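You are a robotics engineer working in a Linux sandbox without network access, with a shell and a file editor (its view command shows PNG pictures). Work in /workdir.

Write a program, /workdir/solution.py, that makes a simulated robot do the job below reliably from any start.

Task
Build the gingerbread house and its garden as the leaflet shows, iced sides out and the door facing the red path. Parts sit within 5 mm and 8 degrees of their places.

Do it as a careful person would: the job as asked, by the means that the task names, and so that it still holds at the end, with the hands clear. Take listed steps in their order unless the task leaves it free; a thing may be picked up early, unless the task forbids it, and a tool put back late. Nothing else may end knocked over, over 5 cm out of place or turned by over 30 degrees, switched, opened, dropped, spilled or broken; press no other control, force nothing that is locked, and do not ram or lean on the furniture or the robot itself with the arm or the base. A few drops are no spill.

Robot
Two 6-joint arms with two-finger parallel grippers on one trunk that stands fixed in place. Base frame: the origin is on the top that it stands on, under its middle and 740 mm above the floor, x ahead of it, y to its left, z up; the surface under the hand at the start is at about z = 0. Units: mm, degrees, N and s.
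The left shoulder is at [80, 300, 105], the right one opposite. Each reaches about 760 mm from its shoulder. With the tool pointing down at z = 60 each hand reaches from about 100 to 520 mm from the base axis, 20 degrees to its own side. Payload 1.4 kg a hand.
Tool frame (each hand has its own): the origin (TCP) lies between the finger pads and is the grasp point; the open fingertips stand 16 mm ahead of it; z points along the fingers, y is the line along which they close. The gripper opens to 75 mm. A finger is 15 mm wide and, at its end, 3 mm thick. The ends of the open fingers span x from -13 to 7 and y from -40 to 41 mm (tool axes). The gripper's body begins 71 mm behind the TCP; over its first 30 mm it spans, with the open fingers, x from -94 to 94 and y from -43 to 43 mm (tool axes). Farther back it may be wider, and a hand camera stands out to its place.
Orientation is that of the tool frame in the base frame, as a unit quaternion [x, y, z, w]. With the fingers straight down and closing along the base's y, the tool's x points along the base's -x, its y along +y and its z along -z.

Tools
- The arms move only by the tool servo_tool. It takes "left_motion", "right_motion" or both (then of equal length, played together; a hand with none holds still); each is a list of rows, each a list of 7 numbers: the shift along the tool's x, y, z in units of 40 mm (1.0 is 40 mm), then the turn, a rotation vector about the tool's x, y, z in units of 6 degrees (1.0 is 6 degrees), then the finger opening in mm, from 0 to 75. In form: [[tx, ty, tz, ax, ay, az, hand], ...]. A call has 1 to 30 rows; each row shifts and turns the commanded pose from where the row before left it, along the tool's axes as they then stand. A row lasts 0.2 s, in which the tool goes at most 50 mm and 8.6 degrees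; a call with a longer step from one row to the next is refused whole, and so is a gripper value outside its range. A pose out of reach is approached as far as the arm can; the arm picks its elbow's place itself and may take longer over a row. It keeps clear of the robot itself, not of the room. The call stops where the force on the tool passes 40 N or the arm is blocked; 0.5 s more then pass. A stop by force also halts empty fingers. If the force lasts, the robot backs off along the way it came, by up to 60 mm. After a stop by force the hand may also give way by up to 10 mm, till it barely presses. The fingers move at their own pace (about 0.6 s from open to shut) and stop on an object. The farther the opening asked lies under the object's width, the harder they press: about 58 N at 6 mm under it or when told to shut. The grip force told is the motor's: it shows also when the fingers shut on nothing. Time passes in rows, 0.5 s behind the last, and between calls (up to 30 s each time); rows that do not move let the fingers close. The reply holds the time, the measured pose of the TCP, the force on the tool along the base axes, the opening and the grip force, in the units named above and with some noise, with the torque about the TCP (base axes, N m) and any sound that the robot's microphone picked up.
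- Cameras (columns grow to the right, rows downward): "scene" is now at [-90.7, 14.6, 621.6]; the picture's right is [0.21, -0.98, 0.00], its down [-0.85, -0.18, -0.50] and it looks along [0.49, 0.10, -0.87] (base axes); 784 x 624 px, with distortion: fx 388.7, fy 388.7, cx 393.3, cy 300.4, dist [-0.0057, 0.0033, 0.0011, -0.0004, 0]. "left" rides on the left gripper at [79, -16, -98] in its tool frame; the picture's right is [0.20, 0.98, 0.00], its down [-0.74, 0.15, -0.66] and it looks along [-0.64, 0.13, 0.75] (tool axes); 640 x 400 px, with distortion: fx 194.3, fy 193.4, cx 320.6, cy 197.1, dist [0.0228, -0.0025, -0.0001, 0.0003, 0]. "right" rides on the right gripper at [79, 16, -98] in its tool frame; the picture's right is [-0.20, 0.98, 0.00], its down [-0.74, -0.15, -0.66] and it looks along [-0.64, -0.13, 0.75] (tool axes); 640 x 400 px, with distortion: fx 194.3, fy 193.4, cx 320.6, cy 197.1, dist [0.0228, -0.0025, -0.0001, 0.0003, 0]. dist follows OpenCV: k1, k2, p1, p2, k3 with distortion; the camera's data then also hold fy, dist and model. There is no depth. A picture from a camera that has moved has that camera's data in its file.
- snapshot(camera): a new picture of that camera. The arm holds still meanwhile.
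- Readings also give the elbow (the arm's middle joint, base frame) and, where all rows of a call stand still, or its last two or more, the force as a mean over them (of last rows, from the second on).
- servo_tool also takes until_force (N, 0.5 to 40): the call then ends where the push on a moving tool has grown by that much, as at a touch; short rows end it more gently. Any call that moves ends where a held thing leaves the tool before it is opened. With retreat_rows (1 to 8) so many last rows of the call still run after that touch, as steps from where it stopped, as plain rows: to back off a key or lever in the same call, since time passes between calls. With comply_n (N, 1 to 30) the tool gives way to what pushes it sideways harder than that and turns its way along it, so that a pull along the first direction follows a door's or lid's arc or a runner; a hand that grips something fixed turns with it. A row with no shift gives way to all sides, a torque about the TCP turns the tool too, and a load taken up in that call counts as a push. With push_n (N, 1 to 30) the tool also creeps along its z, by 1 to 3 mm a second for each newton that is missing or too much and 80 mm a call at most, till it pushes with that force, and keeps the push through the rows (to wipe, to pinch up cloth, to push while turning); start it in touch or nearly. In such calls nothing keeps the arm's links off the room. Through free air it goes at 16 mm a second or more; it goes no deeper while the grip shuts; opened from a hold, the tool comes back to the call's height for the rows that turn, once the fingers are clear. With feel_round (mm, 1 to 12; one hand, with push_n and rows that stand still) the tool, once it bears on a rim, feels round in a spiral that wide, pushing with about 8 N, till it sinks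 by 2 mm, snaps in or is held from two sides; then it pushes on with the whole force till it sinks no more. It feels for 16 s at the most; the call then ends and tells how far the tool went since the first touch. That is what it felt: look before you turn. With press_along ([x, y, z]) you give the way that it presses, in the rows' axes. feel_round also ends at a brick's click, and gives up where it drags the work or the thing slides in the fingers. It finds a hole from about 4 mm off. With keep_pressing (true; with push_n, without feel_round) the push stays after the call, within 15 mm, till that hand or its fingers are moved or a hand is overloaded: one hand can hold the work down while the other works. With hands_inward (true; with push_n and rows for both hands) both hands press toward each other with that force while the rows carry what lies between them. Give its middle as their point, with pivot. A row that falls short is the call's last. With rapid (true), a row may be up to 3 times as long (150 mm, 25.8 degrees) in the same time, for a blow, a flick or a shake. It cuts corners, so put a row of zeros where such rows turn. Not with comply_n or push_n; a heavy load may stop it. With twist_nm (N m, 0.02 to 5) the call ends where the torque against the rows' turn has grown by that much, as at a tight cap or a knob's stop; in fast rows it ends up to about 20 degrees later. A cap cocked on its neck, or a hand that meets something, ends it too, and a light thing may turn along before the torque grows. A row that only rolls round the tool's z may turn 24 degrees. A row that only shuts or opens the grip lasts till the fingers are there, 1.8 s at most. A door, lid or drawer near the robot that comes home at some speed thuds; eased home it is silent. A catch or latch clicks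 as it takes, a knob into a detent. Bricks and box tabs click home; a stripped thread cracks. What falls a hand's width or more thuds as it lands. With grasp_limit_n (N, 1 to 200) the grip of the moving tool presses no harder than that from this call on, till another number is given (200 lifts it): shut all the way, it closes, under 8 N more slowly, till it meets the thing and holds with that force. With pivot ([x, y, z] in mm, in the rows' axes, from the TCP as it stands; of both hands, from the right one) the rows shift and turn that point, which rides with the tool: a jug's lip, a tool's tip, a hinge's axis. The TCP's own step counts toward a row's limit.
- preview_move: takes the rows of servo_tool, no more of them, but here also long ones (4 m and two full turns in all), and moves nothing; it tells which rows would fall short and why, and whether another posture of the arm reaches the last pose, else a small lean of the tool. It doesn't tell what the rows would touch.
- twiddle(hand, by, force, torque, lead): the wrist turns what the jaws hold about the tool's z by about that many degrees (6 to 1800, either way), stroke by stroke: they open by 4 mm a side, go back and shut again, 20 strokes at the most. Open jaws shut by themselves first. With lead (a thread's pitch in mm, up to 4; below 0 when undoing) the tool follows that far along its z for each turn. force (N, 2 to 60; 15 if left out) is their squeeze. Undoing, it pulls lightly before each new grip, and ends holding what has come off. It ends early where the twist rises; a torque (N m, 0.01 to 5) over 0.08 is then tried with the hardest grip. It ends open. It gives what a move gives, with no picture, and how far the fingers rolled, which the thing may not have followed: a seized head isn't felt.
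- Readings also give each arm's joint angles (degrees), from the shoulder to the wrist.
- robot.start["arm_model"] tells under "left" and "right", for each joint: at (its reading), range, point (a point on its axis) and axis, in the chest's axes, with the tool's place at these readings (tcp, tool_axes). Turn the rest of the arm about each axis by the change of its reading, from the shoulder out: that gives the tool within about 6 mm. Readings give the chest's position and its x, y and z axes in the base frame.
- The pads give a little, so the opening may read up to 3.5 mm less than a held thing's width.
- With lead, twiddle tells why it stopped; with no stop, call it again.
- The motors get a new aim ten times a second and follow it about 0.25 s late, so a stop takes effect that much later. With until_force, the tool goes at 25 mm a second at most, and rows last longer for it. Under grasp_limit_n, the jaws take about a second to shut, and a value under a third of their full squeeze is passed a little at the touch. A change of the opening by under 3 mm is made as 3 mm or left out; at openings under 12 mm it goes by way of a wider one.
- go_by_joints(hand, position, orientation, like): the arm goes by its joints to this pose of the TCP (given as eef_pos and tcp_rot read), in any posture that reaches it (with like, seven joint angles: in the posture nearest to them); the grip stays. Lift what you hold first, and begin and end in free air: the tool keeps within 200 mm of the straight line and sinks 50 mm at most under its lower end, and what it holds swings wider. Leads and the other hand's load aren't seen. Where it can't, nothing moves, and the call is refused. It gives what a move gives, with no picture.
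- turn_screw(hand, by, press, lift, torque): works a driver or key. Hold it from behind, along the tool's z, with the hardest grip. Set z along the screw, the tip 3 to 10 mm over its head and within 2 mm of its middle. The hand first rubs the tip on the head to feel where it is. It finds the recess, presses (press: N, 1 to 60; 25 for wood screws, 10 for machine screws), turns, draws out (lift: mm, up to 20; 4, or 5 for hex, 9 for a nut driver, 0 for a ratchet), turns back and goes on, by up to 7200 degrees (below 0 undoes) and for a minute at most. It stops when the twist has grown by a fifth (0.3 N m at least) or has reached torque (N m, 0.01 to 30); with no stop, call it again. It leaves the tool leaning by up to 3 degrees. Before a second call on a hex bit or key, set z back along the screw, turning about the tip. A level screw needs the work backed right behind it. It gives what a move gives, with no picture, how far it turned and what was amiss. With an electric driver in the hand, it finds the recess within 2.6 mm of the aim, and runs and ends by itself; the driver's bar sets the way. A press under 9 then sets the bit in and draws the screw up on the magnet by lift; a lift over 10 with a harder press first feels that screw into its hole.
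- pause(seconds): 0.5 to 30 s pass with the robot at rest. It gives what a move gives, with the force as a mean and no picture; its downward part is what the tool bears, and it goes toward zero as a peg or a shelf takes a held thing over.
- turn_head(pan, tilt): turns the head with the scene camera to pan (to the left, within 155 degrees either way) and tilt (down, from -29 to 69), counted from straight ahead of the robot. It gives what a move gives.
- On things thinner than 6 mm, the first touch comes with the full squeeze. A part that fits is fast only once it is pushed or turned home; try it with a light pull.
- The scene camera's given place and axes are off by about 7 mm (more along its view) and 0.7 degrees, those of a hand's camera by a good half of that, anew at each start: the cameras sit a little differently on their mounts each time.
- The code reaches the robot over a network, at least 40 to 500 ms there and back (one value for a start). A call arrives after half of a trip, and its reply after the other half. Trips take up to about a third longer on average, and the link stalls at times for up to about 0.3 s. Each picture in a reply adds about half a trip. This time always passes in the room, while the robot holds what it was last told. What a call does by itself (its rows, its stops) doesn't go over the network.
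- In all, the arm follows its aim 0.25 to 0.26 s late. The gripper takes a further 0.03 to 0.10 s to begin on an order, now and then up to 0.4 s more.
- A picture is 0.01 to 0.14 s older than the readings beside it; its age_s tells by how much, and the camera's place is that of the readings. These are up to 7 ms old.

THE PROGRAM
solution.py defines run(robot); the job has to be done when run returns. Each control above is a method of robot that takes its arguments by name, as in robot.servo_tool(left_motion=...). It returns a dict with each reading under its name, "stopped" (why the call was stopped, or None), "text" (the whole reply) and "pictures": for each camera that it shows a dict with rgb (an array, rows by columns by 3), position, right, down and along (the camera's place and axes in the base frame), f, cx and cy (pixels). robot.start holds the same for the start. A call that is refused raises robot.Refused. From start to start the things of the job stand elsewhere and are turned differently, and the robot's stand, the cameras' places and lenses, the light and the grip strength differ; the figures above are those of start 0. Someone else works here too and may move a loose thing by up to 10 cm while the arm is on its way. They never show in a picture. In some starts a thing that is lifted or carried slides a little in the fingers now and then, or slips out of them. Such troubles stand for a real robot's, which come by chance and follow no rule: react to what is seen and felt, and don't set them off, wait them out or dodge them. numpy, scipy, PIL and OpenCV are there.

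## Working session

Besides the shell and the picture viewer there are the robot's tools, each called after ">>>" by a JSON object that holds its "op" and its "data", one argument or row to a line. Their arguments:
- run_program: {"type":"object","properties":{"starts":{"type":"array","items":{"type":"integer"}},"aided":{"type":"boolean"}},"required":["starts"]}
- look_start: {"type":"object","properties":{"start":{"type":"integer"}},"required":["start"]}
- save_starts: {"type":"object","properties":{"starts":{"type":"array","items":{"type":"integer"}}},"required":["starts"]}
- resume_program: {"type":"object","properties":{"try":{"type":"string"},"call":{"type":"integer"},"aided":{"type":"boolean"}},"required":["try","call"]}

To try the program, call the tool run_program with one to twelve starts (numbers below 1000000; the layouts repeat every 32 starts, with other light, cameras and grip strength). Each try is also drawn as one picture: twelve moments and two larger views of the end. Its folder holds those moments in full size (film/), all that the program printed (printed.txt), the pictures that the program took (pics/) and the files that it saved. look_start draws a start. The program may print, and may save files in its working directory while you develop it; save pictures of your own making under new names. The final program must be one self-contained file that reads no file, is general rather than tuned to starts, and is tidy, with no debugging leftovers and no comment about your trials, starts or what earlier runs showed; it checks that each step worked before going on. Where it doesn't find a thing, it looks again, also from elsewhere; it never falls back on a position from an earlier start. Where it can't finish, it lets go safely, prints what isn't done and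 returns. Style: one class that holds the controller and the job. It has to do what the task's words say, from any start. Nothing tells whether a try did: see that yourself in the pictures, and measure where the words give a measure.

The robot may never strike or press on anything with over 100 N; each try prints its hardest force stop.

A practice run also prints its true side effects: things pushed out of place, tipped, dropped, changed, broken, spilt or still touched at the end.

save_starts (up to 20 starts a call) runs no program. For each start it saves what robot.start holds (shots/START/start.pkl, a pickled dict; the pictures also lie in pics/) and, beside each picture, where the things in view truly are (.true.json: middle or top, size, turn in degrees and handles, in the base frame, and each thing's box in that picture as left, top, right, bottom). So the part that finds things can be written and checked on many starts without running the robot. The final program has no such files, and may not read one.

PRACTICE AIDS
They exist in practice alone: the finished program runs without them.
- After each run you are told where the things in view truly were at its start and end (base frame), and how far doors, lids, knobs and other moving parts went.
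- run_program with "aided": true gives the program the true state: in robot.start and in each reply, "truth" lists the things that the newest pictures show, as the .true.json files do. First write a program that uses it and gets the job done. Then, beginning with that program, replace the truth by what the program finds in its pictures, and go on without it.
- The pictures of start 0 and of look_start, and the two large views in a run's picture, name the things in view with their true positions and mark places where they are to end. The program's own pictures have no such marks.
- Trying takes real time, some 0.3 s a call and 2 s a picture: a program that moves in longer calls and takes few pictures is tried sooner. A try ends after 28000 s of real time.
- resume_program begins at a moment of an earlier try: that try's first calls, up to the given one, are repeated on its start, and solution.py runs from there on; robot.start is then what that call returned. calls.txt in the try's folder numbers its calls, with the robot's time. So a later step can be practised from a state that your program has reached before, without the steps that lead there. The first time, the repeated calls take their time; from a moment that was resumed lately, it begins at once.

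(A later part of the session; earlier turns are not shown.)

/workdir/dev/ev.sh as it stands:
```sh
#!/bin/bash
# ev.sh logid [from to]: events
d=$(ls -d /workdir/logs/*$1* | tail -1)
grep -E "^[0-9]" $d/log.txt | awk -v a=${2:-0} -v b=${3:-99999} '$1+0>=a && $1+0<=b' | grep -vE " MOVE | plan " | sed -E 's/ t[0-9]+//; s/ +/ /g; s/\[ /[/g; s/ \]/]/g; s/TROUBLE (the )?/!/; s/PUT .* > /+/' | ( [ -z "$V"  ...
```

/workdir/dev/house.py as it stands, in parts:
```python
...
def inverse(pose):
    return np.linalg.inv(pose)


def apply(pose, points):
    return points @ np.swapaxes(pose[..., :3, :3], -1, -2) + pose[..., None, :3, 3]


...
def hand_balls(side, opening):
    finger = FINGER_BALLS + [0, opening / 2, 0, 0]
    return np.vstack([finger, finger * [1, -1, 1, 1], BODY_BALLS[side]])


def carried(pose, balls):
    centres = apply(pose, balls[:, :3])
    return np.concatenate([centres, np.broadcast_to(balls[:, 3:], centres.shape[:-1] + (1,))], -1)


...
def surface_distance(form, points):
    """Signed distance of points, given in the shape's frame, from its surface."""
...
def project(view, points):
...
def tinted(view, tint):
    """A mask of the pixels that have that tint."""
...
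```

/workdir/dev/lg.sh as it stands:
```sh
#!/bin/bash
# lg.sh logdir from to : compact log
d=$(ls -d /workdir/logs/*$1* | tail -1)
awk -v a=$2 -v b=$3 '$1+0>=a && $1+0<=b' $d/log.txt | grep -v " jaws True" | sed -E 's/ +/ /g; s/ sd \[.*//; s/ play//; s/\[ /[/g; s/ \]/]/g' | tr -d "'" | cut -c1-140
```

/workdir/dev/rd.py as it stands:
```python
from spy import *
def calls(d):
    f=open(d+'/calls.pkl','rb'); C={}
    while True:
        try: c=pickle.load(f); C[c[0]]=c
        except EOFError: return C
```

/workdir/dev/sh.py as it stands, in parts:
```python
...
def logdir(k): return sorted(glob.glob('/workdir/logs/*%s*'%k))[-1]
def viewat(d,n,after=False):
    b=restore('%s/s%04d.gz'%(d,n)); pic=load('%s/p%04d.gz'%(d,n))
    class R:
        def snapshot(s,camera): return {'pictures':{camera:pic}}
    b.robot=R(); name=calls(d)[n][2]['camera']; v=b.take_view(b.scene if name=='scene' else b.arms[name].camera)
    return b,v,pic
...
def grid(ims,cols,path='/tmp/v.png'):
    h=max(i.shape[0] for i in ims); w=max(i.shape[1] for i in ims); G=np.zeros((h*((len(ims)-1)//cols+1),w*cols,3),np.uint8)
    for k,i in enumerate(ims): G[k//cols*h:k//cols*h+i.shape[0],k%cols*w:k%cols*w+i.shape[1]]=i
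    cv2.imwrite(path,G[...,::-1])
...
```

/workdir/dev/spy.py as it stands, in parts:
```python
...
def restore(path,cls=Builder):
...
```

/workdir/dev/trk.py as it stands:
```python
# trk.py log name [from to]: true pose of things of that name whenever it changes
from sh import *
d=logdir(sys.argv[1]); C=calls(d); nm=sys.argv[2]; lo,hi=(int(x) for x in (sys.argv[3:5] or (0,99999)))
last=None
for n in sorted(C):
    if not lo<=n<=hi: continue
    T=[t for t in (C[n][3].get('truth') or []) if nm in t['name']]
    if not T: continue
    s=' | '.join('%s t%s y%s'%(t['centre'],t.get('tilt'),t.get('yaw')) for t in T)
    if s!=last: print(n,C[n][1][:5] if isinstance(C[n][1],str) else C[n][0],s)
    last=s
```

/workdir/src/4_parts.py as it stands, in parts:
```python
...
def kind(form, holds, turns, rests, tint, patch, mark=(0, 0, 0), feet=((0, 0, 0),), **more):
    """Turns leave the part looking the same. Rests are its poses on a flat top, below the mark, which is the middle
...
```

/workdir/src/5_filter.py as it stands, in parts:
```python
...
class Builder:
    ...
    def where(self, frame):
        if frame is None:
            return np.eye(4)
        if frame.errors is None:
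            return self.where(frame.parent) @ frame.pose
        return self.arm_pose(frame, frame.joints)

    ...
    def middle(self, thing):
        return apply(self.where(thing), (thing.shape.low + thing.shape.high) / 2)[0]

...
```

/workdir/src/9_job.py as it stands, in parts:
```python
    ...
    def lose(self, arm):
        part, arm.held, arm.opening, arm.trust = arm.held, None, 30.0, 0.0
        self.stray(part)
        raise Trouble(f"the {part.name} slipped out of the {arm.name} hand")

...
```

```bash
cd /workdir/dev; cat > q1.py <<'E'
from sh import *
d=logdir('12627')
for n in (959,961,963,966):
    b=restore('%s/s%04d.gz'%(d,n)); arm=b.arms['left']; st=[p for p in b.parts if p.name=='candy stick'][0]
    T=b.where(arm); H=hand_balls(1,arm.width); W=carried(T,H)
    g=surface_distance(st.shape,apply(inverse(b.where(st)),W[:,:3]))-W[:,3]
    k=np.argmin(g); print(n,'gap',g[k].round(1),H[k],'stick ends in tool',apply(inverse(T)@b.where(st),np.array([[0,0,75.],[0,0,-75]])),'tool z',T[:3,2].round(2),'y',T[:3,1].round(2), 'stick',b.middle(st))
    for r in [s.part for s in b.seats if s.form=='roof']:
        g=surface_distance(r.shape,apply(inverse(b.where(r)),W[:,:3]))-W[:,3]; k=np.argmin(g); print('   roof',g[k].round(1),H[k])
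E
python q1.py
```

```text
959 gap 28.4 [-87.  29. -65.   7.] stick ends in tool [[-78.5 200.  -24.2]
 [-81.3  50.3 -32.8]] tool z [ 0.1 -0.4 -0.9] y [1.  0.1 0.1] stick [397.7 162.3 141.3]
   roof 24.2 [-66.   13.9 -46.   11.2]
   roof 32.0 [-66.   13.9 -46.   11.2]
961 gap 19.7 [-87.  29. -65.   7.] stick ends in tool [[-85.1 199.5 -36.8]
 [-87.6  49.7 -45.7]] tool z [ 0.1 -0.4 -0.9] y [1.  0.1 0.1] stick [397.4 162.5 141.3]
   roof 19.9 [-66.   13.9 -46.   11.2]
   roof 26.0 [-87.  29. -65.   7.]
963 gap 19.5 [-87.  29. -65.   7.] stick ends in tool [[-84.9 199.5 -37.1]
 [-87.7  49.8 -46.2]] tool z [ 0.1 -0.4 -0.9] y [1.  0.1 0.1] stick [397.3 162.5 141.3]
   roof 19.5 [-75.6  29.  -65.    7. ]
   roof 25.5 [-87.  29. -65.   7.]
966 gap 13.5 [-87.  36. -78.   7.] stick ends in tool [[-91.7 200.1 -51.5]
 [-94.7  50.4 -60.8]] tool z [ 0.1 -0.4 -0.9] y [1.  0.1 0.1] stick [397.4 162.5 141.3]
   roof 11.4 [-87.  29. -65.   7.]
   roof 16.9 [-87.  29. -65.   7.]
```

View /tmp/v2.png

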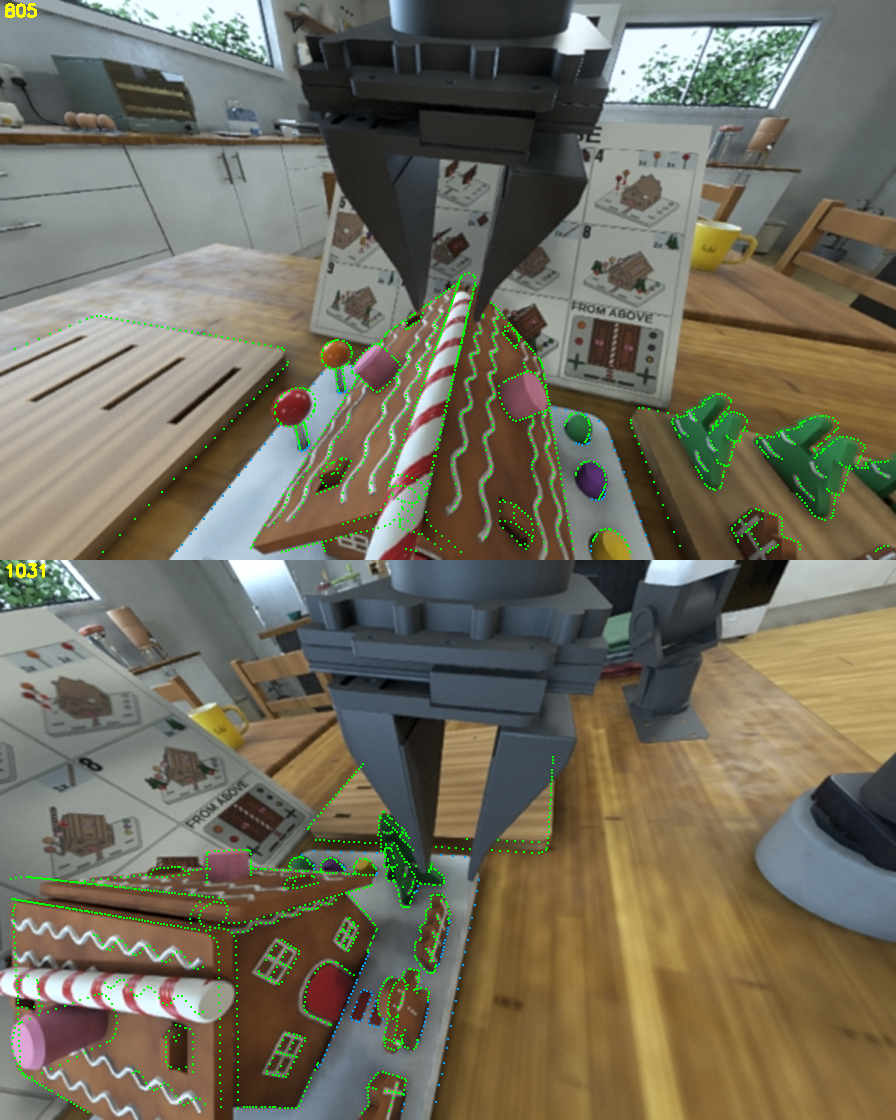

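```bash
cd /workdir/dev; python trk.py 12627 candy 0 796; python sh.py 12627 783 785 789 792 crop="(0,0,640,400)" s=1.1 fit=0 pts=1
```

```text
1 servo [235.0, -135.0, 26.0] t0 y-90.0
115 servo [235.0, -105.0, 25.0] t2 y-90.0
787 servo [234.0, -105.0, 25.0] t3 y-90.0
788 servo [234.0, -104.0, 52.0] t3 y-90.0
791 servo [358.0, 160.0, 161.0] t2 y2.0
793 servo [358.0, 161.0, 147.0] t1 y2.0
795 servo [357.0, 162.0, 147.0] t1 y2.0
```

View /tmp/v.png

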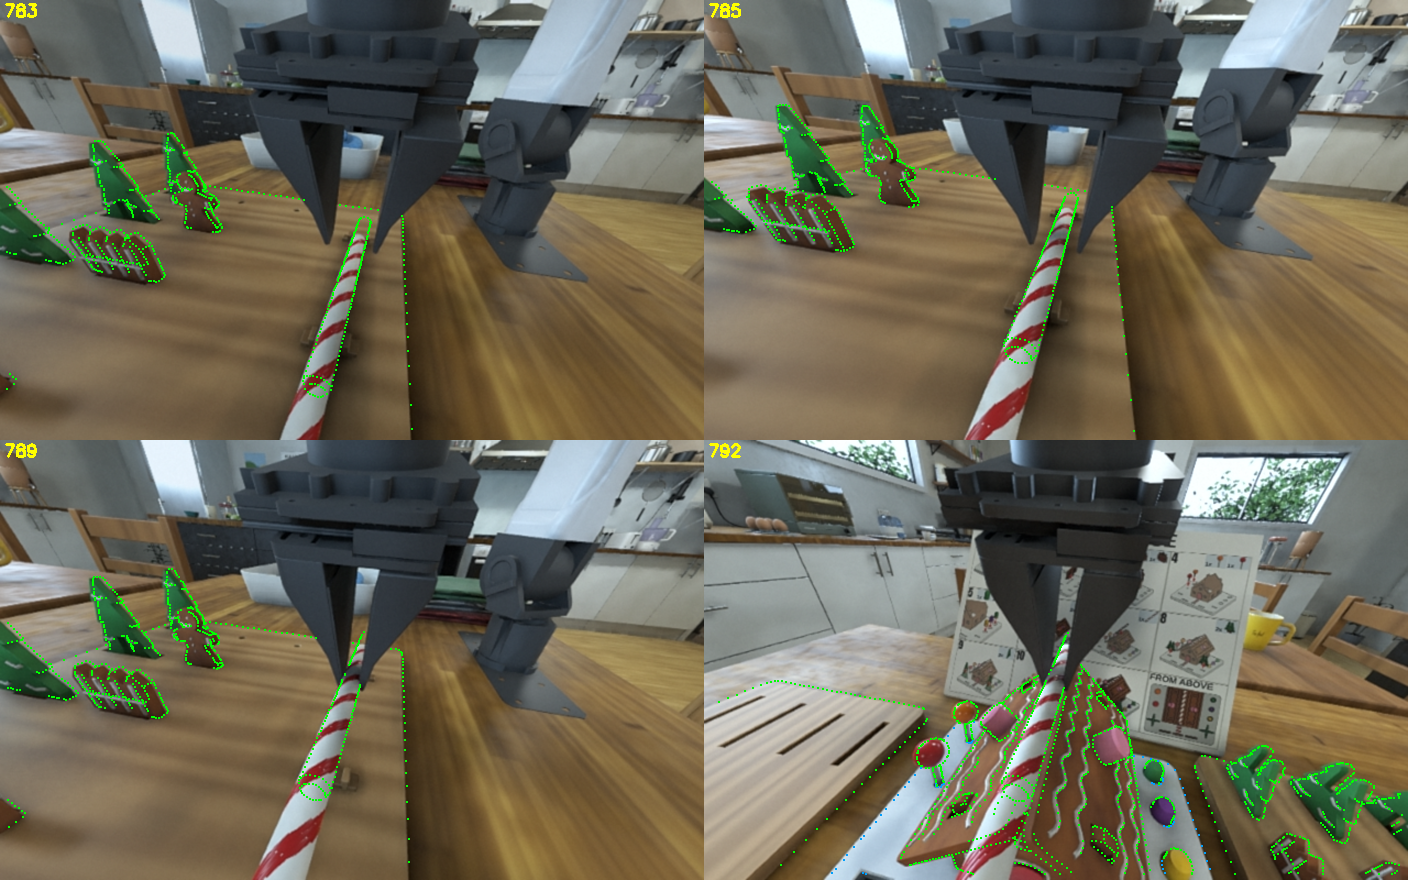

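```bash
cd /workdir/logs; for f in */log.txt; do n=$(grep -c "^[0-9].* PUT " $f); s=$(grep "slipped" $f | sed -E 's/ t[0-9]+ TROUBLE the//; s/slipped out of the//; s/ hand//' | tr '\n' ';'); [ $n -gt 8 -o -n "$s" ] && echo "${f%/*} $n $s"; done | cut -c1-170; cd ../dev; ./ev.sh 12635; ./lg.sh 12635 150 175; python trk.py 12635 "side wall" 140 400 | head -20
```

```text
30171506_4872 20 
30171507_4886 13 
30171507_4892 18 
30171507_4896 42 
30222706_7697 24 
30222706_7712 24 
30222706_7717 26 
30222706_7721 12 
30222720_7732 29 
30222721_7741 20 
31005118_9448 24 
31005118_9456 28 
31005119_9468 17 
31005119_9472 32 
31005138_9486 29 
31005138_9492 22 
31005139_9500 9 
31005140_9508 27 
31005158_9523 21 
31005158_9527 25 
31031311_11378 5 356 red lollipop  left;
31040455_12575 27 697 roof  left;
31040456_12589 25 
31040456_12595 23 
31040457_12599 18 
31040514_12610 26 
31040515_12619 26 
31040515_12627 27 
31040516_12635 10 161 wall  left;
31040527_12643 24 
31040531_12651 28 678 roof  left;
; 92 +table; 99 !roof is not where it was seen; 147 +front gable; 161 !wall slipped out of the left hand; 187 !no way to take the wall to its placex3; 365 !wall does not go in; 379 +back gable; 460 TURNEDx4; 530 +table; 609 TURNEDx2; 659 +table; 746 TURNEDx2; 785 +table; 867 TURNEDx2; 933 +table; 1093 !wall does not go in; 1112 +back gable; 1143 +right wall; 1170 +back gable; 1322 TURNEDx2; 1451 END real 3807 cpu 252
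 151 settle travel left 40 at [304.7 184.7 104.4] lag [-0. -0.6 -0.5] F [-1. 0.3 -0.4] w 21.2 f0 
 152 see left wall True [n125 q0.86 e57 b0,-0, n105 q0.88 e50 b-0,0] d [1.1 -0.5 -0.1 0.4 -0. -0.2]
 153 settle glide left 13 at [303.6 185.6 69.7] lag [-0.9 -0. -0.2] F [1.3 0.3 -0.5] w 21.2 f0 
 154 see left wall True [n134 q0.84 e58 b-0,-0, n128 q0.85 e57 b0,-0] d [0.2 0.1 -0.2 0.1 -0.1 -0.]
 155 settle glide left 9 at [304.3 185.9 70.2] lag [-0.4 0. 0.4] F [-1.3 0.1 -1.3] w 21.2 f0 
 156 grip pick left 1 at [304.4 185.9 70.3] lag [-0.3 0. 0.5] F [-1.5 0.3 0.2] w 6.0 f17 
 157 settle glide left 12 at [303.8 186.3 82.6] lag [-0.2 0.3 -1.1] F [0.3 0.3 -1.3] w 6.0 f17 
 158 settle glide left 13 at [293.9 188.6 100.3] lag [-0. 0.4 -0.5] F [0.7 -0.7 -0.7] w 6.0 f16 
 159 see left wall True [n96 q0.81 e39 b-1,-0,-0, n94 q0.82 e39 b-1,-0,-0] d [-0.3 -0.1 -0. -0.1 0.2 -0.2]
 161 settle travel left 24 at [364.6 224.9 120.7] lag [0. 0. 0.] F [-2.4 -0.2 -0.5] w 0.0 f36 stopped in row 15 (left hand): the held thing 
161 t314 TROUBLE the wall slipped out of the left hand
 164 travel park left 16 at [230.1 548.9 234.4] lag [3.7 -0.2 -6.8] F [1.5 2.4 0.4] w 29.9 f0 
 172 travel reaches left 9 at [393. 322.6 245.4] lag [-1.1 2.9 0.1] F [-4.2 -1.4 -3.5] w 29.9 f0 
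 175 travel reaches left 9 at [415.6 102.6 166.3] lag [1.2 1.4 5.9] F [-0.9 1.2 2.1] w 29.9 f0 
140 servo [310.0, 179.0, 54.0] t0 y-103.0 | [394.0, 379.0, 40.0] t0 y-2.0
141 servo [309.0, 181.0, 45.0] t1 y-103.0 | [394.0, 379.0, 40.0] t0 y-2.0
142 servo [310.0, 181.0, 42.0] t0 y-103.0 | [394.0, 379.0, 40.0] t0 y-2.0
157 servo [309.0, 181.0, 54.0] t0 y-104.0 | [394.0, 379.0, 40.0] t0 y-2.0
158 servo [299.0, 184.0, 71.0] t0 y-103.0 | [394.0, 379.0, 40.0] t0 y-2.0
161 servo [353.0, 202.0, 53.0] t0 y-176.0 | [394.0, 379.0, 40.0] t0 y-2.0
162 snaps [353.0, 203.0, 53.0] t0 y-176.0 | [394.0, 379.0, 40.0] t0 y-2.0
180 servo [350.0, 241.0, 21.0] t90 y-176.0 | [394.0, 379.0, 40.0] t0 y-2.0
203 servo [350.0, 241.0, 21.0] t90 y-176.0 | [395.0, 380.0, 40.0] t0 y-2.0
204 servo [350.0, 241.0, 21.0] t90 y-176.0 | [395.0, 380.0, 69.0] t0 y-2.0
207 servo [350.0, 241.0, 21.0] t90 y-176.0 | [299.0, 183.0, 73.0] t0 y-104.0
209 servo [350.0, 241.0, 21.0] t90 y-176.0 | [310.0, 181.0, 59.0] t0 y-103.0
211 servo [350.0, 241.0, 21.0] t90 y-176.0 | [309.0, 181.0, 58.0] t0 y-103.0
213 servo [350.0, 241.0, 21.0] t90 y-176.0 | [309.0, 180.0, 58.0] t0 y-104.0
215 servo [350.0, 241.0, 21.0] t90 y-176.0 | [308.0, 180.0, 58.0] t0 y-104.0
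216 servo [350.0, 241.0, 21.0] t90 y-176.0 | [309.0, 179.0, 55.0] t0 y-104.0
217 servo [350.0, 241.0, 21.0] t90 y-176.0 | [310.0, 179.0, 48.0] t0 y-104.0
218 servo [350.0, 241.0, 21.0] t90 y-176.0 | [310.0, 178.0, 48.0] t1 y-103.0
220 servo [350.0, 241.0, 21.0] t90 y-176.0 | [309.0, 180.0, 58.0] t1 y-104.0
222 servo [350.0, 241.0, 21.0] t90 y-176.0 | [307.0, 180.0, 58.0] t1 y-104.0
```

```bash
cd /workdir/logs; grep -l "the held thing" */log.txt; grep -h "the held thing" */log.txt | cut -c1-200; grep -h "TROUBLE" 3022*/log.txt 3100*/log.txt | sed -E 's/^[0-9]+ t[0-9]+ TROUBLE //' | sort | uniq -c | sort -rn | head -30; cd ../dev; python - <<'E'
from sh import *
for k,n in (('12635',161),('12575',697),('12651',678)):
    C=calls(logdir(k)); r=C[n][3]; print(k,r['stopped']); print(r['text'][:700] if k=='12635' else '')
E
python trk.py 12575 roof 690 720|head; python trk.py 12651 roof 670 700|head
```

```text
31031311_11365/log.txt
31031311_11378/log.txt
31031312_11381/log.txt
31031312_11389/log.txt
31031326_11400/log.txt
31031330_11410/log.txt
31031331_11421/log.txt
31031331_11425/log.txt
31033352_11625/log.txt
31033352_11641/log.txt
31040455_12575/log.txt
31040516_12635/log.txt
31040531_12651/log.txt
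   285 play grip pick right 1 at [141.2 -64.5  18.4] lag [0. 0. 0.] F [-0.6 -0.7 -0.1] w 2.5 f45 stopped in row 1 (right hand): the held thing left the tool; the commanded pose is now the measured one
285 t637 TROUBLE the right arm stopped: stopped in row 1 (right hand): the held thing left the tool; the commanded pose is now the measured one
   323 play settle glide right 14 at [153.1 -37.9  21.3] lag [0. 0. 0.] F [-0.4 -0.4 -0.4] w 3.0 f34 stopped in row 1 (right hand): the held thing left the tool; the commanded pose is now the measured
323 t716 TROUBLE the right arm stopped: stopped in row 1 (right hand): the held thing left the tool; the commanded pose is now the measured one
   356 play settle glide left 13 at [134.6 -81.3  18.9] lag [0. 0. 0.] F [-0.5 -0.3 -0.1] w 2.5 f40 stopped in row 1 (left hand): the held thing left the tool; the commanded pose is now the measured o
   283 play settle glide left 13 at [132.5 -62.2  21.2] lag [0. 0. 0.] F [ 0.5 -0.5 -0.7] w 2.6 f39 stopped in row 1 (left hand): the held thing left the tool; the commanded pose is now the measured o
283 t550 TROUBLE the left arm stopped: stopped in row 1 (left hand): the held thing left the tool; the commanded pose is now the measured one
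   224 play settle glide left 14 at [158.3 176.   22. ] lag [0. 0. 0.] F [-0.6  0.8  0. ] w 2.9 f43 stopped in row 1 (left hand): the held thing left the tool; the commanded pose is now the measured o
224 t430 TROUBLE the left arm stopped: stopped in row 1 (left hand): the held thing left the tool; the commanded pose is now the measured one
   298 play grip pick left 1 at [135.8 117.9  19.2] lag [0. 0. 0.] F [ 1.5  1.  -0.5] w 2.2 f50 stopped in row 1 (left hand): the held thing left the tool; the commanded pose is now the measured one
298 t591 TROUBLE the left arm stopped: stopped in row 1 (left hand): the held thing left the tool; the commanded pose is now the measured one
   266 play settle glide left 13 at [ 147.5 -112.7   19.2] lag [0. 0. 0.] F [ 0.8 -0.9  0.6] w 3.1 f43 stopped in row 1 (left hand): the held thing left the tool; the commanded pose is now the measure
266 t508 TROUBLE the left arm stopped: stopped in row 1 (left hand): the held thing left the tool; the commanded pose is now the measured one
   268 play settle glide left 13 at [192.3 128.5  54.5] lag [0. 0. 0.] F [ 0.1 -0.3  0. ] w 3.4 f40 stopped in row 9 (left hand): the held thing left the tool; the commanded pose is now the measured o
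268 t628 TROUBLE the left arm stopped: stopped in row 9 (left hand): the held thing left the tool; the commanded pose is now the measured one
   261 play settle travel left 55 at [  80.9 -120.5   42.3] lag [0. 0. 0.] F [0.1 0.1 0.1] w 2.7 f46 stopped in row 1 (left hand): the held thing left the tool; the commanded pose is now the measured 
261 t642 TROUBLE the left arm stopped: stopped in row 1 (left hand): the held thing left the tool; the commanded pose is now the measured one
   296 play grip pick left 1 at [108.8  93.2  18.8] lag [0. 0. 0.] F [-0.7  1.3 -0.3] w 2.9 f44 stopped in row 1 (left hand): the held thing left the tool; the commanded pose is now the measured one
296 t596 TROUBLE the left arm stopped: stopped in row 1 (left hand): the held thing left the tool; the commanded pose is now the measured one
   166 play to grip left 1 at [  84.9 -135.9   19.6] lag [0. 0. 0.] F [ 1.7 -2.   0.6] w 3.0 f55 stopped in row 1 (left hand): the held thing left the tool; the commanded pose is now the measured one
166 t288 TROUBLE the left arm stopped: stopped in row 1 (left hand): the held thing left the tool; the commanded pose is now the measured one
   228 play to grip right 1 at [117.5 -71.3  18.7] lag [0. 0. 0.] F [-0.3 -0.7  0.7] w 4.4 f3 stopped in row 1 (right hand): the held thing left the tool; the commanded pose is now the measured one
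228 t392 TROUBLE the right arm stopped: stopped in row 1 (right hand): the held thing left the tool; the commanded pose is now the measured one
   697 play settle travel left 27 at [325.1 535.9  86.9] lag [0. 0. 0.] F [-1.3  0.1 -0.3] w 0.0 f0 stopped in row 7 (left hand): the held thing left the tool; the commanded pose is now the measured o
   161 play settle travel left 24 at [364.6 224.9 120.7] lag [0. 0. 0.] F [-2.4 -0.2 -0.5] w 0.0 f36 stopped in row 15 (left hand): the held thing left the tool; the commanded pose is now the measured
   678 play settle travel left 26 at [282.1 488.1  81.4] lag [0. 0. 0.] F [ 0.3  0.5 -0.1] w 0.0 f10 stopped in row 6 (left hand): the held thing left the tool; the commanded pose is now the measured 
     26 the roof does not go in
     14 the left arm cannot reach that far
     12 the right arm stopped: a pose was out of reach
     11 the red lollipop does not sit in its place
      7 the red lollipop does not go in
      6 the right arm cannot reach that far
      6 no way to take the red lollipop to its place
      6 no way to take the front gable to its place
      5 cannot find the roof
      4 the orange lollipop does not sit in its place
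      4 the orange lollipop does not go in
      3 the left arm would meet the robot
      3 the left arm stopped: a pose was out of reach
      3 the back gable is not where it was seen
      2 the roof is not where it was seen
      2 the green gumdrop does not sit in its place
      2 the front gable is not where it was seen
      2 the fingers missed the red lollipop
      2 the fence does not go in
      2 the board is not where it was
      2 no clear way for the left arm
      2 cannot find the back gable
      1 the upper tree does not sit in its place
      1 the roof does not sit in its place
      1 the red lollipop is not where it was seen
      1 the lower tree does not sit in its place
      1 the left arm stopped: stopped in row 8 (left hand): the force on the tool passed its limit at 45 N (the readings are from after the stop); the commanded pose is now the measured one
      1 the left arm stopped: stopped in row 4 (left hand): the force on the tool passed its limit at 49 N (the readings are from after the stop); the commanded pose is now the measured one
      1 the left arm stopped: stopped in row 3 (left hand): the force on the tool passed its limit at 42 N (the readings are from after the stop); the commanded pose is now the measured one
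      1 the left arm stopped: stopped in row 2 (left hand): the force on the tool passed its limit at 54 N (the readings are from after the stop); the commanded pose is now the measured one
12635 stopped in row 15 (left hand): the held thing left the tool; the commanded pose is now the measured one
t: 314.4
left_eef_pos: [370.1, 213.5, 120.7]
left_tcp_rot: [0.092, 0.991, -0.023, 0.092]
left_force: [-2.4, -0.2, -0.5]
left_wrist_torque: [0.04, 0.03, 0.02]
left_gripper_width: 0.0
left_grip_force: 36.3
left_joint angles: [14.6, 10.4, 0.0, 93.3, 65.4, 89.1, 4.0]
left_elbow: [125.1, 283.0, 364.8]
right_eef_pos: [236.2, -552.2, 242.2]
right_tcp_rot: [0.449, 0.863, -0.109, 0.206]
right_force: [0.4, 0.1, 0.0]
right_wrist_torque: [-0.02, -0.01, 0.02]
right_gripper_width: 75.0
right_grip_force: 0.1
right_joint angles: [-55.0, -2.3, 0.0, 80.8, 74.6, 90.1, -0.1]
right_elbow: [66.2, -308.0, 369.1]
left joints allow a turn about the tool's z of: [130.0, -120.0]
chest position: [-0.0, -0.3, 104.8]
che
12575 stopped in row 7 (left hand): the held thing left the tool; the commanded pose is now the measured one

12651 stopped in row 6 (left hand): the held thing left the tool; the commanded pose is now the measured one

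690 servo [120.0, 127.0, 13.0] t0 y110.0 | [229.0, 643.0, 25.0] t9 y-3.0
693 servo [120.0, 127.0, 13.0] t0 y110.0 | [230.0, 643.0, 25.0] t9 y-3.0
694 servo [120.0, 127.0, 13.0] t0 y110.0 | [229.0, 643.0, 42.0] t9 y-3.0
697 servo [120.0, 127.0, 13.0] t0 y110.0 | [294.0, 585.0, 29.0] t0 y-16.0
709 snaps [120.0, 127.0, 13.0] t0 y110.0
711 snaps [120.0, 127.0, 13.0] t0 y110.0 | [294.0, 585.0, 29.0] t0 y-16.0
713 snaps [120.0, 127.0, 13.0] t0 y110.0
716 snaps [120.0, 127.0, 13.0] t0 y110.0 | [294.0, 585.0, 29.0] t0 y-16.0
670 snaps [149.0, 87.0, 13.0] t0 y21.0 | [206.0, 559.0, 29.0] t0 y2.0
674 servo [149.0, 87.0, 13.0] t0 y21.0 | [207.0, 559.0, 29.0] t0 y2.0
675 servo [149.0, 87.0, 13.0] t0 y21.0 | [207.0, 559.0, 46.0] t0 y2.0
678 servo [149.0, 87.0, 13.0] t0 y21.0 | [245.0, 534.0, 29.0] t0 y-9.0
```

```bash
cd /workdir/dev; grep -E "^[0-9]" ../logs/*12635/log.txt | awk '$1>=161 && $1<=560' | sed -E 's/ +/ /g' | cut -c1-110; python sh.py 12635 209 365 crop="(0,0,640,400)" s=1.1 fit=0 pts=1 2>&1 | tail -1; ls ../logs/*12635/p0[2-5]* | sed 's/.*p0//; s/.gz//' | tr '\n' ' '
```

```text
161 t314 TROUBLE the wall slipped out of the left hand
178 t336 MOVE wall [337.1 226.5 31.6]
187 t353 TROUBLE no way to take the wall to its place
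188 t353 MOVE wall [343.8 247.7 21.3]
191 t360 TROUBLE no way to take the wall to its place
192 t360 MOVE wall [343.9 247.7 21.3]
195 t365 TROUBLE no way to take the wall to its place
196 t365 MOVE wall [385.2 387.4 39.7]
196 t365 plan wall left cost 17.8 spare 16 0.3s
365 t692 TROUBLE the wall does not go in
379 t717 PUT wall > back gable [-0.7 0.1 -0.1 0.2 -0.1 -0.5]
380 t717 MOVE wall [419.2 160.1 42. ]
380 t717 plan wall left cost 5.8 spare 16 0.1s
460 t899 TURNED
477 t940 TURNED
502 t993 TURNED
514 t1020 TURNED
530 t1052 PUT wall > table [-0.3 -0.6 0.9 0.4 0.3 0.1]
531 t1052 MOVE wall [ 382. -128.6 53.5]
542 t1074 plan wall left cost 6.4 spare 16 0.0s
FileNotFoundError: [Errno 2] No such file or directory: '/workdir/logs/31040516_12635/s0209.gz'
201 205 208 210 212 214 219 221 225 226 228 229 231 232 237 238 240 241 243 244 246 247 249 250 255 256 258 259 261 262 264 265 267 268 272 273 276 280 281 283 284 286 287 292 293 295 296 298 299 301 302 304 305 313 314 316 317 319 320 322 323 327 328 330 331 333 334 336 337 345 349 350 352 353 355 356 361 362 366 369 371 375 379 380 384 386 391 394 396 398 400 407 411 412 414 415 417 418 425 426 428 429 431 432 434 435 442 443 445 446 448 449 451 452 460 464 466 468 470 477 481 483 485 487 494 498 499 501 502 507 509 511 514 518 520 522 524 527 531 536 539 542 548 550 554 557 559 561 563 566 568 572 573 575 576 578 579 582 583 585 586 588 589 591 592 595 596 598 599 
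```

```bash
cd /workdir/dev; python sh.py 12635 208 379 435 452 crop="(0,0,640,400)" s=1.1 fit=0 pts=1; ./lg.sh 12635 400 460 | grep -vE "see .* board|dismiss" | head -60
```

```text
 400 see left wall True [n104 q0.55 e15 b-0,0,-0, n106 q0.55 e16 b-1,-0,-0] d [0. 0. -0. 0. -0. -0.]
 401 settle glide left 9 at [371. 223.3 87.1] lag [1.6 -0.2 1.8] F [-1.9 0. 0.6] w 5.4 f18 
 402 settle glide left 16 at [371.7 222.7 85.7] lag [2.3 -1. 13.5] F [-1.8 0.1 7.5] w 5.4 f18 
 402 height [16.3] of 11 [-3.8 0.4 16.3 0.1 1.6 0.]
 403 settle glide left 9 at [371.9 222.6 85.7] lag [2.5 -1. 12.5] F [-2.3 1.1 5.9] w 5.4 f18 
 405 settle press_home left 44 at [372.9 222.9 85.6] lag [3.5 -0.8 12.6] F [-3.7 0.3 7.2] w 5.4 f18 
 405 height [16.3] of 11 [-5.4 0.1 16.3 0.2 2.1 -0.1]
 406 settle glide left 12 at [373.1 222.2 86.7] lag [3.6 -1.4 1.5] F [-1.7 0.3 -1.2] w 5.4 f18 
 407 see left wall True [n109 q0.57 e17 b-0,0,-0, n106 q0.57 e17 b-0,0,-0] d [1.3 -0. 0.7 -0. -1.5 0.]
 408 settle glide left 9 at [371.5 222.6 86.7] lag [2.1 -0.9 2.1] F [-1.9 -0.8 0.] w 5.4 f18 
 410 travel reaches right 20 at [375.3 62. 134.8] lag [0.2 -4.3 1.6] F [-8.3 -4.2 -2.8] w 75.0 f0 
 411 see left wall True [n109 q0.60 e21 b-0,0,-0, n108 q0.59 e20 b-0,-0,-0] d [0.1 0. 0. 0. -0. -0.]
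 412 see right wall True [n112 q0.76 e38 b-1,-0,-0, n112 q0.79 e43 b-1,-0,-0] d [0.9 0. 0.2 0.1 -0.7 -0.]
 413 settle glide left 9 at [371.1 223.4 86.9] lag [1.6 -0.2 2.5] F [-0.8 -0.1 1.3] w 5.4 f18 
 414 see left wall True [n109 q0.59 e21 b-0,-0,-0, n108 q0.60 e21 b-0,0,-0] d [-0. 0. -0. 0. 0. 0.]
 415 see right wall True [n112 q0.79 e43 b-1,-0,-0, n112 q0.80 e45 b-1,-0,-0] d [0.3 -0. 0.1 -0. -0.2 -0.]
 416 settle glide left 9 at [370.9 223.2 87.] lag [1.2 -0.5 2.6] F [1.1 0.3 2.1] w 5.4 f18 
 417 see left wall True [n109 q0.60 e21 b-0,-0,-0, n107 q0.60 e21 b-0,-0,-0] d [-0. 0. -0. 0. 0. 0.]
 418 see right wall True [n112 q0.76 e40 b-1,-0,-0, n112 q0.77 e41 b-1,-0,-0] d [0.2 -0. -0. 0. -0.1 0.]
 419 settle glide left 9 at [370.6 223.1 86.8] lag [0.8 -0.7 2.3] F [1.8 -0.8 4.] w 5.4 f19 
 420 settle glide left 16 at [371.1 223.9 85.1] lag [1.4 0.2 13.8] F [-2.6 0.7 8.2] w 5.4 f18 
 420 height [16.6] of 11 [-2.7 -0.3 16.6 0.2 1.6 0.]
 421 settle glide left 9 at [371.3 223.6 85.1] lag [1.5 -0.1 12.8] F [-3.8 0. 7.4] w 5.4 f18 
 423 settle press_home left 44 at [372.8 223.5 85.1] lag [3.1 -0.2 12.9] F [-1.3 0.9 8.6] w 5.4 f17 
 423 height [16.6] of 11 [-4.7 -0.2 16.6 0.2 1.9 -0.1]
 424 settle glide left 12 at [373.6 222.8 85.9] lag [3.9 -1. 1.6] F [-1.2 1.4 1.7] w 5.4 f18 
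 425 see left wall True [n108 q0.62 e22 b-0,0,-0, n110 q0.64 e26 b0,-0,-0] d [1.2 -0.1 0.3 -0.1 -1.8 -0.]
 426 see right wall True [n110 q0.76 e39 b-1,-0,-0, n110 q0.76 e40 b-1,-0,-0] d [0.9 -0. 0.1 0. -0.7 0.]
 427 settle glide left 10 at [371.6 223.5 86.5] lag [2.1 -0.1 2.7] F [-0.7 -0.3 3.1] w 5.4 f18 
 428 see left wall True [n109 q0.66 e27 b-0,-1,-0, n110 q0.66 e29 b-0,-0,-0] d [-0.1 0. -0. 0. -0. 0.]
 429 see right wall True [n110 q0.76 e40 b-1,-0,-0, n110 q0.77 e41 b-1,-0,-0] d [0.2 0. -0.1 -0. -0.1 -0.]
 430 settle glide left 9 at [371.7 222.8 86.3] lag [2.2 -1. 2.4] F [-1.9 1. 2.3] w 5.4 f18 
 431 see left wall True [n109 q0.63 e25 b-0,-1,-0, n112 q0.63 e26 b-0,-0,-0] d [-0. 0. -0. -0. -0. -0.]
 432 see right wall True [n110 q0.76 e39 b-1,-0,-0, n110 q0.76 e39 b-1,-0,-0] d [0.3 -0.1 0.1 -0. -0.1 0.]
 433 settle glide left 9 at [371.4 223.3 86.2] lag [1.9 -0.4 2.4] F [0.6 -0.4 4.7] w 5.4 f17 
 434 see left wall True [n109 q0.66 e28 b-1,-0,-0, n110 q0.66 e28 b-0,-0,-0] d [-0. 0. -0. -0. -0. 0.]
 435 see right wall True [n110 q0.73 e36 b-1,-0,-0, n110 q0.74 e37 b-1,-0,-0] d [0.1 -0.1 0.1 -0. -0.1 -0.]
 436 settle glide left 9 at [371.6 223.6 86.3] lag [2. -0.1 2.5] F [0.5 -0.1 4.4] w 5.4 f18 
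 437 settle glide left 16 at [372.5 223.2 84.7] lag [3. -0.5 14.1] F [-3.5 0.7 10.4] w 5.4 f18 
 437 height [16.9] of 11 [-4.4 -0.2 16.9 -0.1 1.7 -0.]
 438 settle glide left 9 at [372.8 222.9 84.7] lag [3.2 -0.9 13.1] F [-2.7 1.2 9.8] w 5.4 f18 
 440 settle press_home left 44 at [374.3 223.5 84.1] lag [4.8 -0.3 12.7] F [-3. 0.4 9.3] w 5.4 f18 
 440 height [16.3] of 11 [-6.6 -0.7 16.3 0.1 2.3 0.1]
 441 settle glide left 12 at [375.2 222.9 85.2] lag [5.7 -0.9 1.6] F [-0.4 0.5 3.2] w 5.4 f17 
 442 see left wall True [n110 q0.66 e27 b-0,0,-0, n109 q0.67 e28 b-0,-0,-0] d [1.7 -0. 0.7 0. -2. -0.1]
 443 see right wall True [n108 q0.75 e36 b-1,-0,-0, n108 q0.76 e38 b-1,-0,-0] d [0.8 0. -0. 0. -0.8 -0.]
 444 settle glide left 10 at [372.2 223.1 85.7] lag [4.7 -1.1 2.9] F [-0.4 0.6 3.1] w 5.4 f17 
 445 see left wall True [n109 q0.64 e26 b-1,-0,-0, n109 q0.64 e26 b-0,-0,-0] d [-0.1 -0. 0. 0. 0. 0.]
 446 see right wall True [n110 q0.76 e39 b-1,-0,-0, n110 q0.78 e41 b-1,-0,-0] d [0.2 0. -0. -0. -0.2 -0.]
 447 settle glide left 9 at [371.4 223.5 85.5] lag [3.8 -0.7 2.5] F [0.7 0.4 4.8] w 5.4 f17 
 448 see left wall True [n109 q0.66 e27 b-0,-1,-0, n108 q0.66 e28 b0,-0,-0] d [-0. -0. 0. -0. -0. 0.]
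 449 see right wall True [n110 q0.76 e39 b-1,-0,-0, n110 q0.78 e42 b-1,-0,-0] d [0.2 -0. 0. 0. -0.1 -0.]
 450 settle glide left 9 at [371.1 223.4 85.5] lag [3.5 -0.9 2.6] F [0.8 0.3 3.8] w 5.4 f18 
 451 see left wall True [n108 q0.64 e25 b-0,-0,-0, n108 q0.62 e24 b0,-0,-0] d [-0. -0. 0. -0. -0. 0.]
 452 see right wall True [n110 q0.74 e37 b-1,-0,-0, n110 q0.78 e41 b-1,-0,-0] d [0.2 -0. 0. -0. -0.1 -0.]
 453 settle glide left 9 at [370.6 224.2 85.3] lag [3.1 -0.1 2.4] F [0.4 -0.1 5.2] w 5.4 f18 
 454 settle glide left 16 at [370.8 223.8 83.3] lag [3.4 -0.5 13.7] F [-2.4 -0.2 11.1] w 5.4 f18 
 454 height [16.3] of 11 [-3. -0.2 16.3 0.1 2. -0.1]
 455 settle glide left 9 at [371.2 223.8 83.5] lag [3.7 -0.5 12.8] F [-0.7 0.1 11.4] w 5.4 f18 
 457 settle press_home left 44 at [372.5 223.3 83.5] lag [5.1 -1. 12.9] F [-3.2 0.2 9.1] w 5.4 f18 
```

View /tmp/v.png

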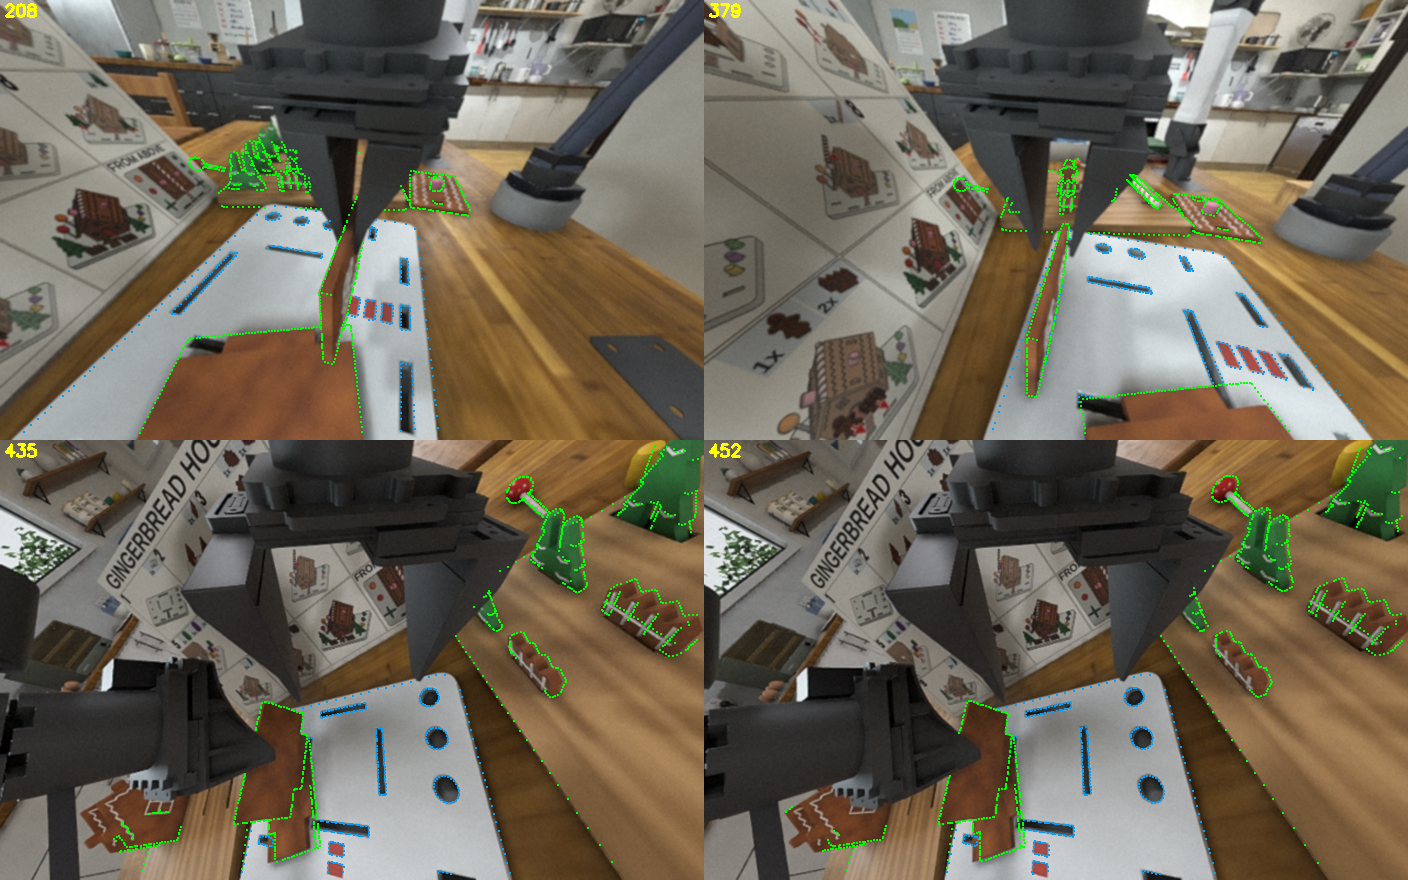

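```bash
cd /workdir/dev; grep -E "^[0-9]" ../logs/*12599/log.txt | awk '$1>=250 && $1<=620' | sed -E 's/ +/ /g; s/ t[0-9]+//' | cut -c1-90 | tr '\n' ';' | cut -c1-5000
```

```text
250 gone orange lollipop [ 94.2 -98.2 7.1];263 MOVE wall [398.4 378.4 39.1];263 plan wall left cost 4.2 spare 16 0.0s;289 PUT wall > right wall [ 0.2 -0.2 0. 0.3 -0.1 -0.1];290 gone orange lollipop [ 68. -107.6 10.1];303 MOVE back gable [409.1 506.9 68.1];303 plan back gable left cost 11.0 spare 16 0.1s;333 PUT back gable > back gable [-0.7 -0.1 -0.1 0. -0.4 0.2];334 gone orange lollipop [ 87.1 -96.9 9.9];347 gone yellow gumdrop [232.7 -4.3 32.4];353 gone orange lollipop [ 96.9 -101.7 7.1];364 gone orange lollipop [ 94.2 -97.9 6.5];382 MOVE front gable [413.1 569.1 67.9];382 plan front gable left cost 5.6 spare 16 0.2s;410 PUT front gable > front gable [ 0.5 0.6 0.1 -0.3 0.1 -0.1];411 MOVE orange lollipop [ 96. -103.4 8.6];422 plan orange lollipop right cost 25.3 spare 16 55.2s;446 PUT orange lollipop > table [ 0.7 0.7 2.5 -0.1 0.8 0.7];447 MOVE orange lollipop [119.1 -77.8 8.9];456 plan orange lollipop left cost 10.5 spare 16 1.4s;463 TROUBLE the left arm fell short;464 MOVE orange lollipop [120.9 -79. 9.1];470 plan orange lollipop left cost 11.4 spare 16 2.1s;473 HEMMED left 21;474 HEMMED left 21;475 HEMMED left 21;475 TROUBLE the left arm would meet the robot;476 gone orange lollipop [120.8 -78.9 9.1];487 gone orange lollipop [119.7 -77.1 6.6];500 gone orange lollipop [118.8 -77.9 6.6];513 gone orange lollipop [119.3 -77.8 6.4];561 gone orange lollipop [122.1 -82.2 6.7];574 gone orange lollipop [120. -78.5 8.9];584 MOVE orange lollipop [400.5 211.9 24.2];590 TROUBLE the orange lollipop is not where it was seen;613 gone orange lollipop [117.1 -84.8 5. ];
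```

```bash
cd /workdir/dev; cat > q2.py <<'E'
from sh import *
d=logdir('12599'); ims=[]
for n in (250,476,347):
    b,v,pic=viewat(d,n)
    nm='yellow gumdrop' if n==347 else 'orange lollipop'
    p=[p for p in b.parts if p.name==nm][0]
    c=project(v,apply(inverse(b.where(v.camera)),b.middle(p)[None]))[0].astype(int)
    im=np.asarray(pic['rgb'],np.uint8).copy(); x,y=c; 
    m=tinted(v,p.kind.tint)
    cr=lambda a: cv2.resize(a[max(y-50,0):y+50,x-60:x+60],None,fx=4,fy=4,interpolation=cv2.INTER_CUBIC)
    ims+=[cr(im),cr(np.dstack([m*255]*3))]
    ball=project(v,apply(inverse(b.where(v.camera)),b.where(p)[None,:3,3]))[0].astype(int)
    r=-np.diff(np.log(v.image/v.camera.white+.05),axis=-1); print(n,v.camera.white,ball,r[ball[1]-4:ball[1]+5:2,ball[0]].round(2).tolist(),v.image[ball[1],ball[0]])
grid(ims[::2]+ims[1::2],3)
E
python q2.py; python trk.py 12599 "orange" 0 600 | head; ./lg.sh 12599 456 476
```

```text
250 [254.8 254.8 254.8] [494 438] [[0.009999999776482582, 0.3499999940395355], [0.009999999776482582, 0.6200000047683716], [0.05000000074505806, 0.8199999928474426], [0.1599999964237213, 0.8700000047683716], [0.28999999165534973, 0.7900000214576721]] [254.9 242.   99.2]
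476 [254.8 254.8 254.8] [481 423] [[0.009999999776482582, 0.4300000071525574], [0.0, 0.33000001311302185], [0.019999999552965164, 0.6800000071525574], [0.10000000149011612, 0.9700000286102295], [0.25, 0.9200000166893005]] [254.8 250.4 120.9]
347 [254.8 254.8 254.8] [454 346] [[0.10999999940395355, 0.3199999928474426], [0.019999999552965164, 0.30000001192092896], [0.019999999552965164, 0.3700000047683716], [0.03999999910593033, 0.1899999976158142], [0.07999999821186066, 0.20000000298023224]] [110.4 108.3  70.9]
11 snaps [104.0, -104.0, 9.0] t80 y-27.0
462 snaps [130.0, -82.0, 8.0] t81 y-65.0
 456 see right orange lollipop True [n104 q0.77 e37 b-0,-1,-0, n103 q0.78 e39 b-0,-0,0] d [-0.7 -0.8 1. -0.2 -2.1 0.]
456 t795 plan orange lollipop left cost 10.5 spare 16 1.4s
 458 travel park right 24 at [241. -538.3 244.7] lag [3.7 2.9 -0.1] F [0.9 -0.8 0.6] w 40.3 f0 
 461 settle travel left 42 at [101. -89.9 51.4] lag [0.1 0.7 -1.1] F [0.3 2.8 -1.2] w 40.9 f0 
 462 see left orange lollipop True [n99 q0.89 e47 b0,-2,-1, n98 q0.90 e48 b0,-1,-1] d [-1. 0.3 -1.5 -0.2 -0.5 -0.3]
 463 settle glide left 15 at [102. -89.3 30.6] lag [0. 0. 0.] F [0.6 5. -1.2] w 40.9 f0 
463 t814 TROUBLE the left arm fell short
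464 t814 MOVE orange lollipop [120.9 -79. 9.1]
 467 travel park left 40 at [222.6 554. 247.9] lag [-1.5 -3. 3.6] F [1.8 2.6 2.6] w 40.9 f0 
 469 travel reaches right 23 at [156.9 -54. 103.4] lag [2.6 -1. 2.9] F [-1.3 -1.4 1.3] w 40.3 f0 
 470 see right orange lollipop True [n96 q0.84 e42 b0,-1,-1, n96 q0.84 e42 b0,-1,-0] d [0.1 0.6 0.4 0. 0.1 -0.5]
470 t830 plan orange lollipop left cost 11.4 spare 16 2.1s
 472 travel park right 23 at [240.8 -540.6 239.9] lag [3.6 0.4 -4.7] F [-0.2 2.1 -4.2] w 40.3 f0 
473 t836 HEMMED left 21
474 t836 HEMMED left 21
475 t836 HEMMED left 21
475 t836 TROUBLE the left arm would meet the robot
476 t836 gone orange lollipop [120.8 -78.9 9.1]
```

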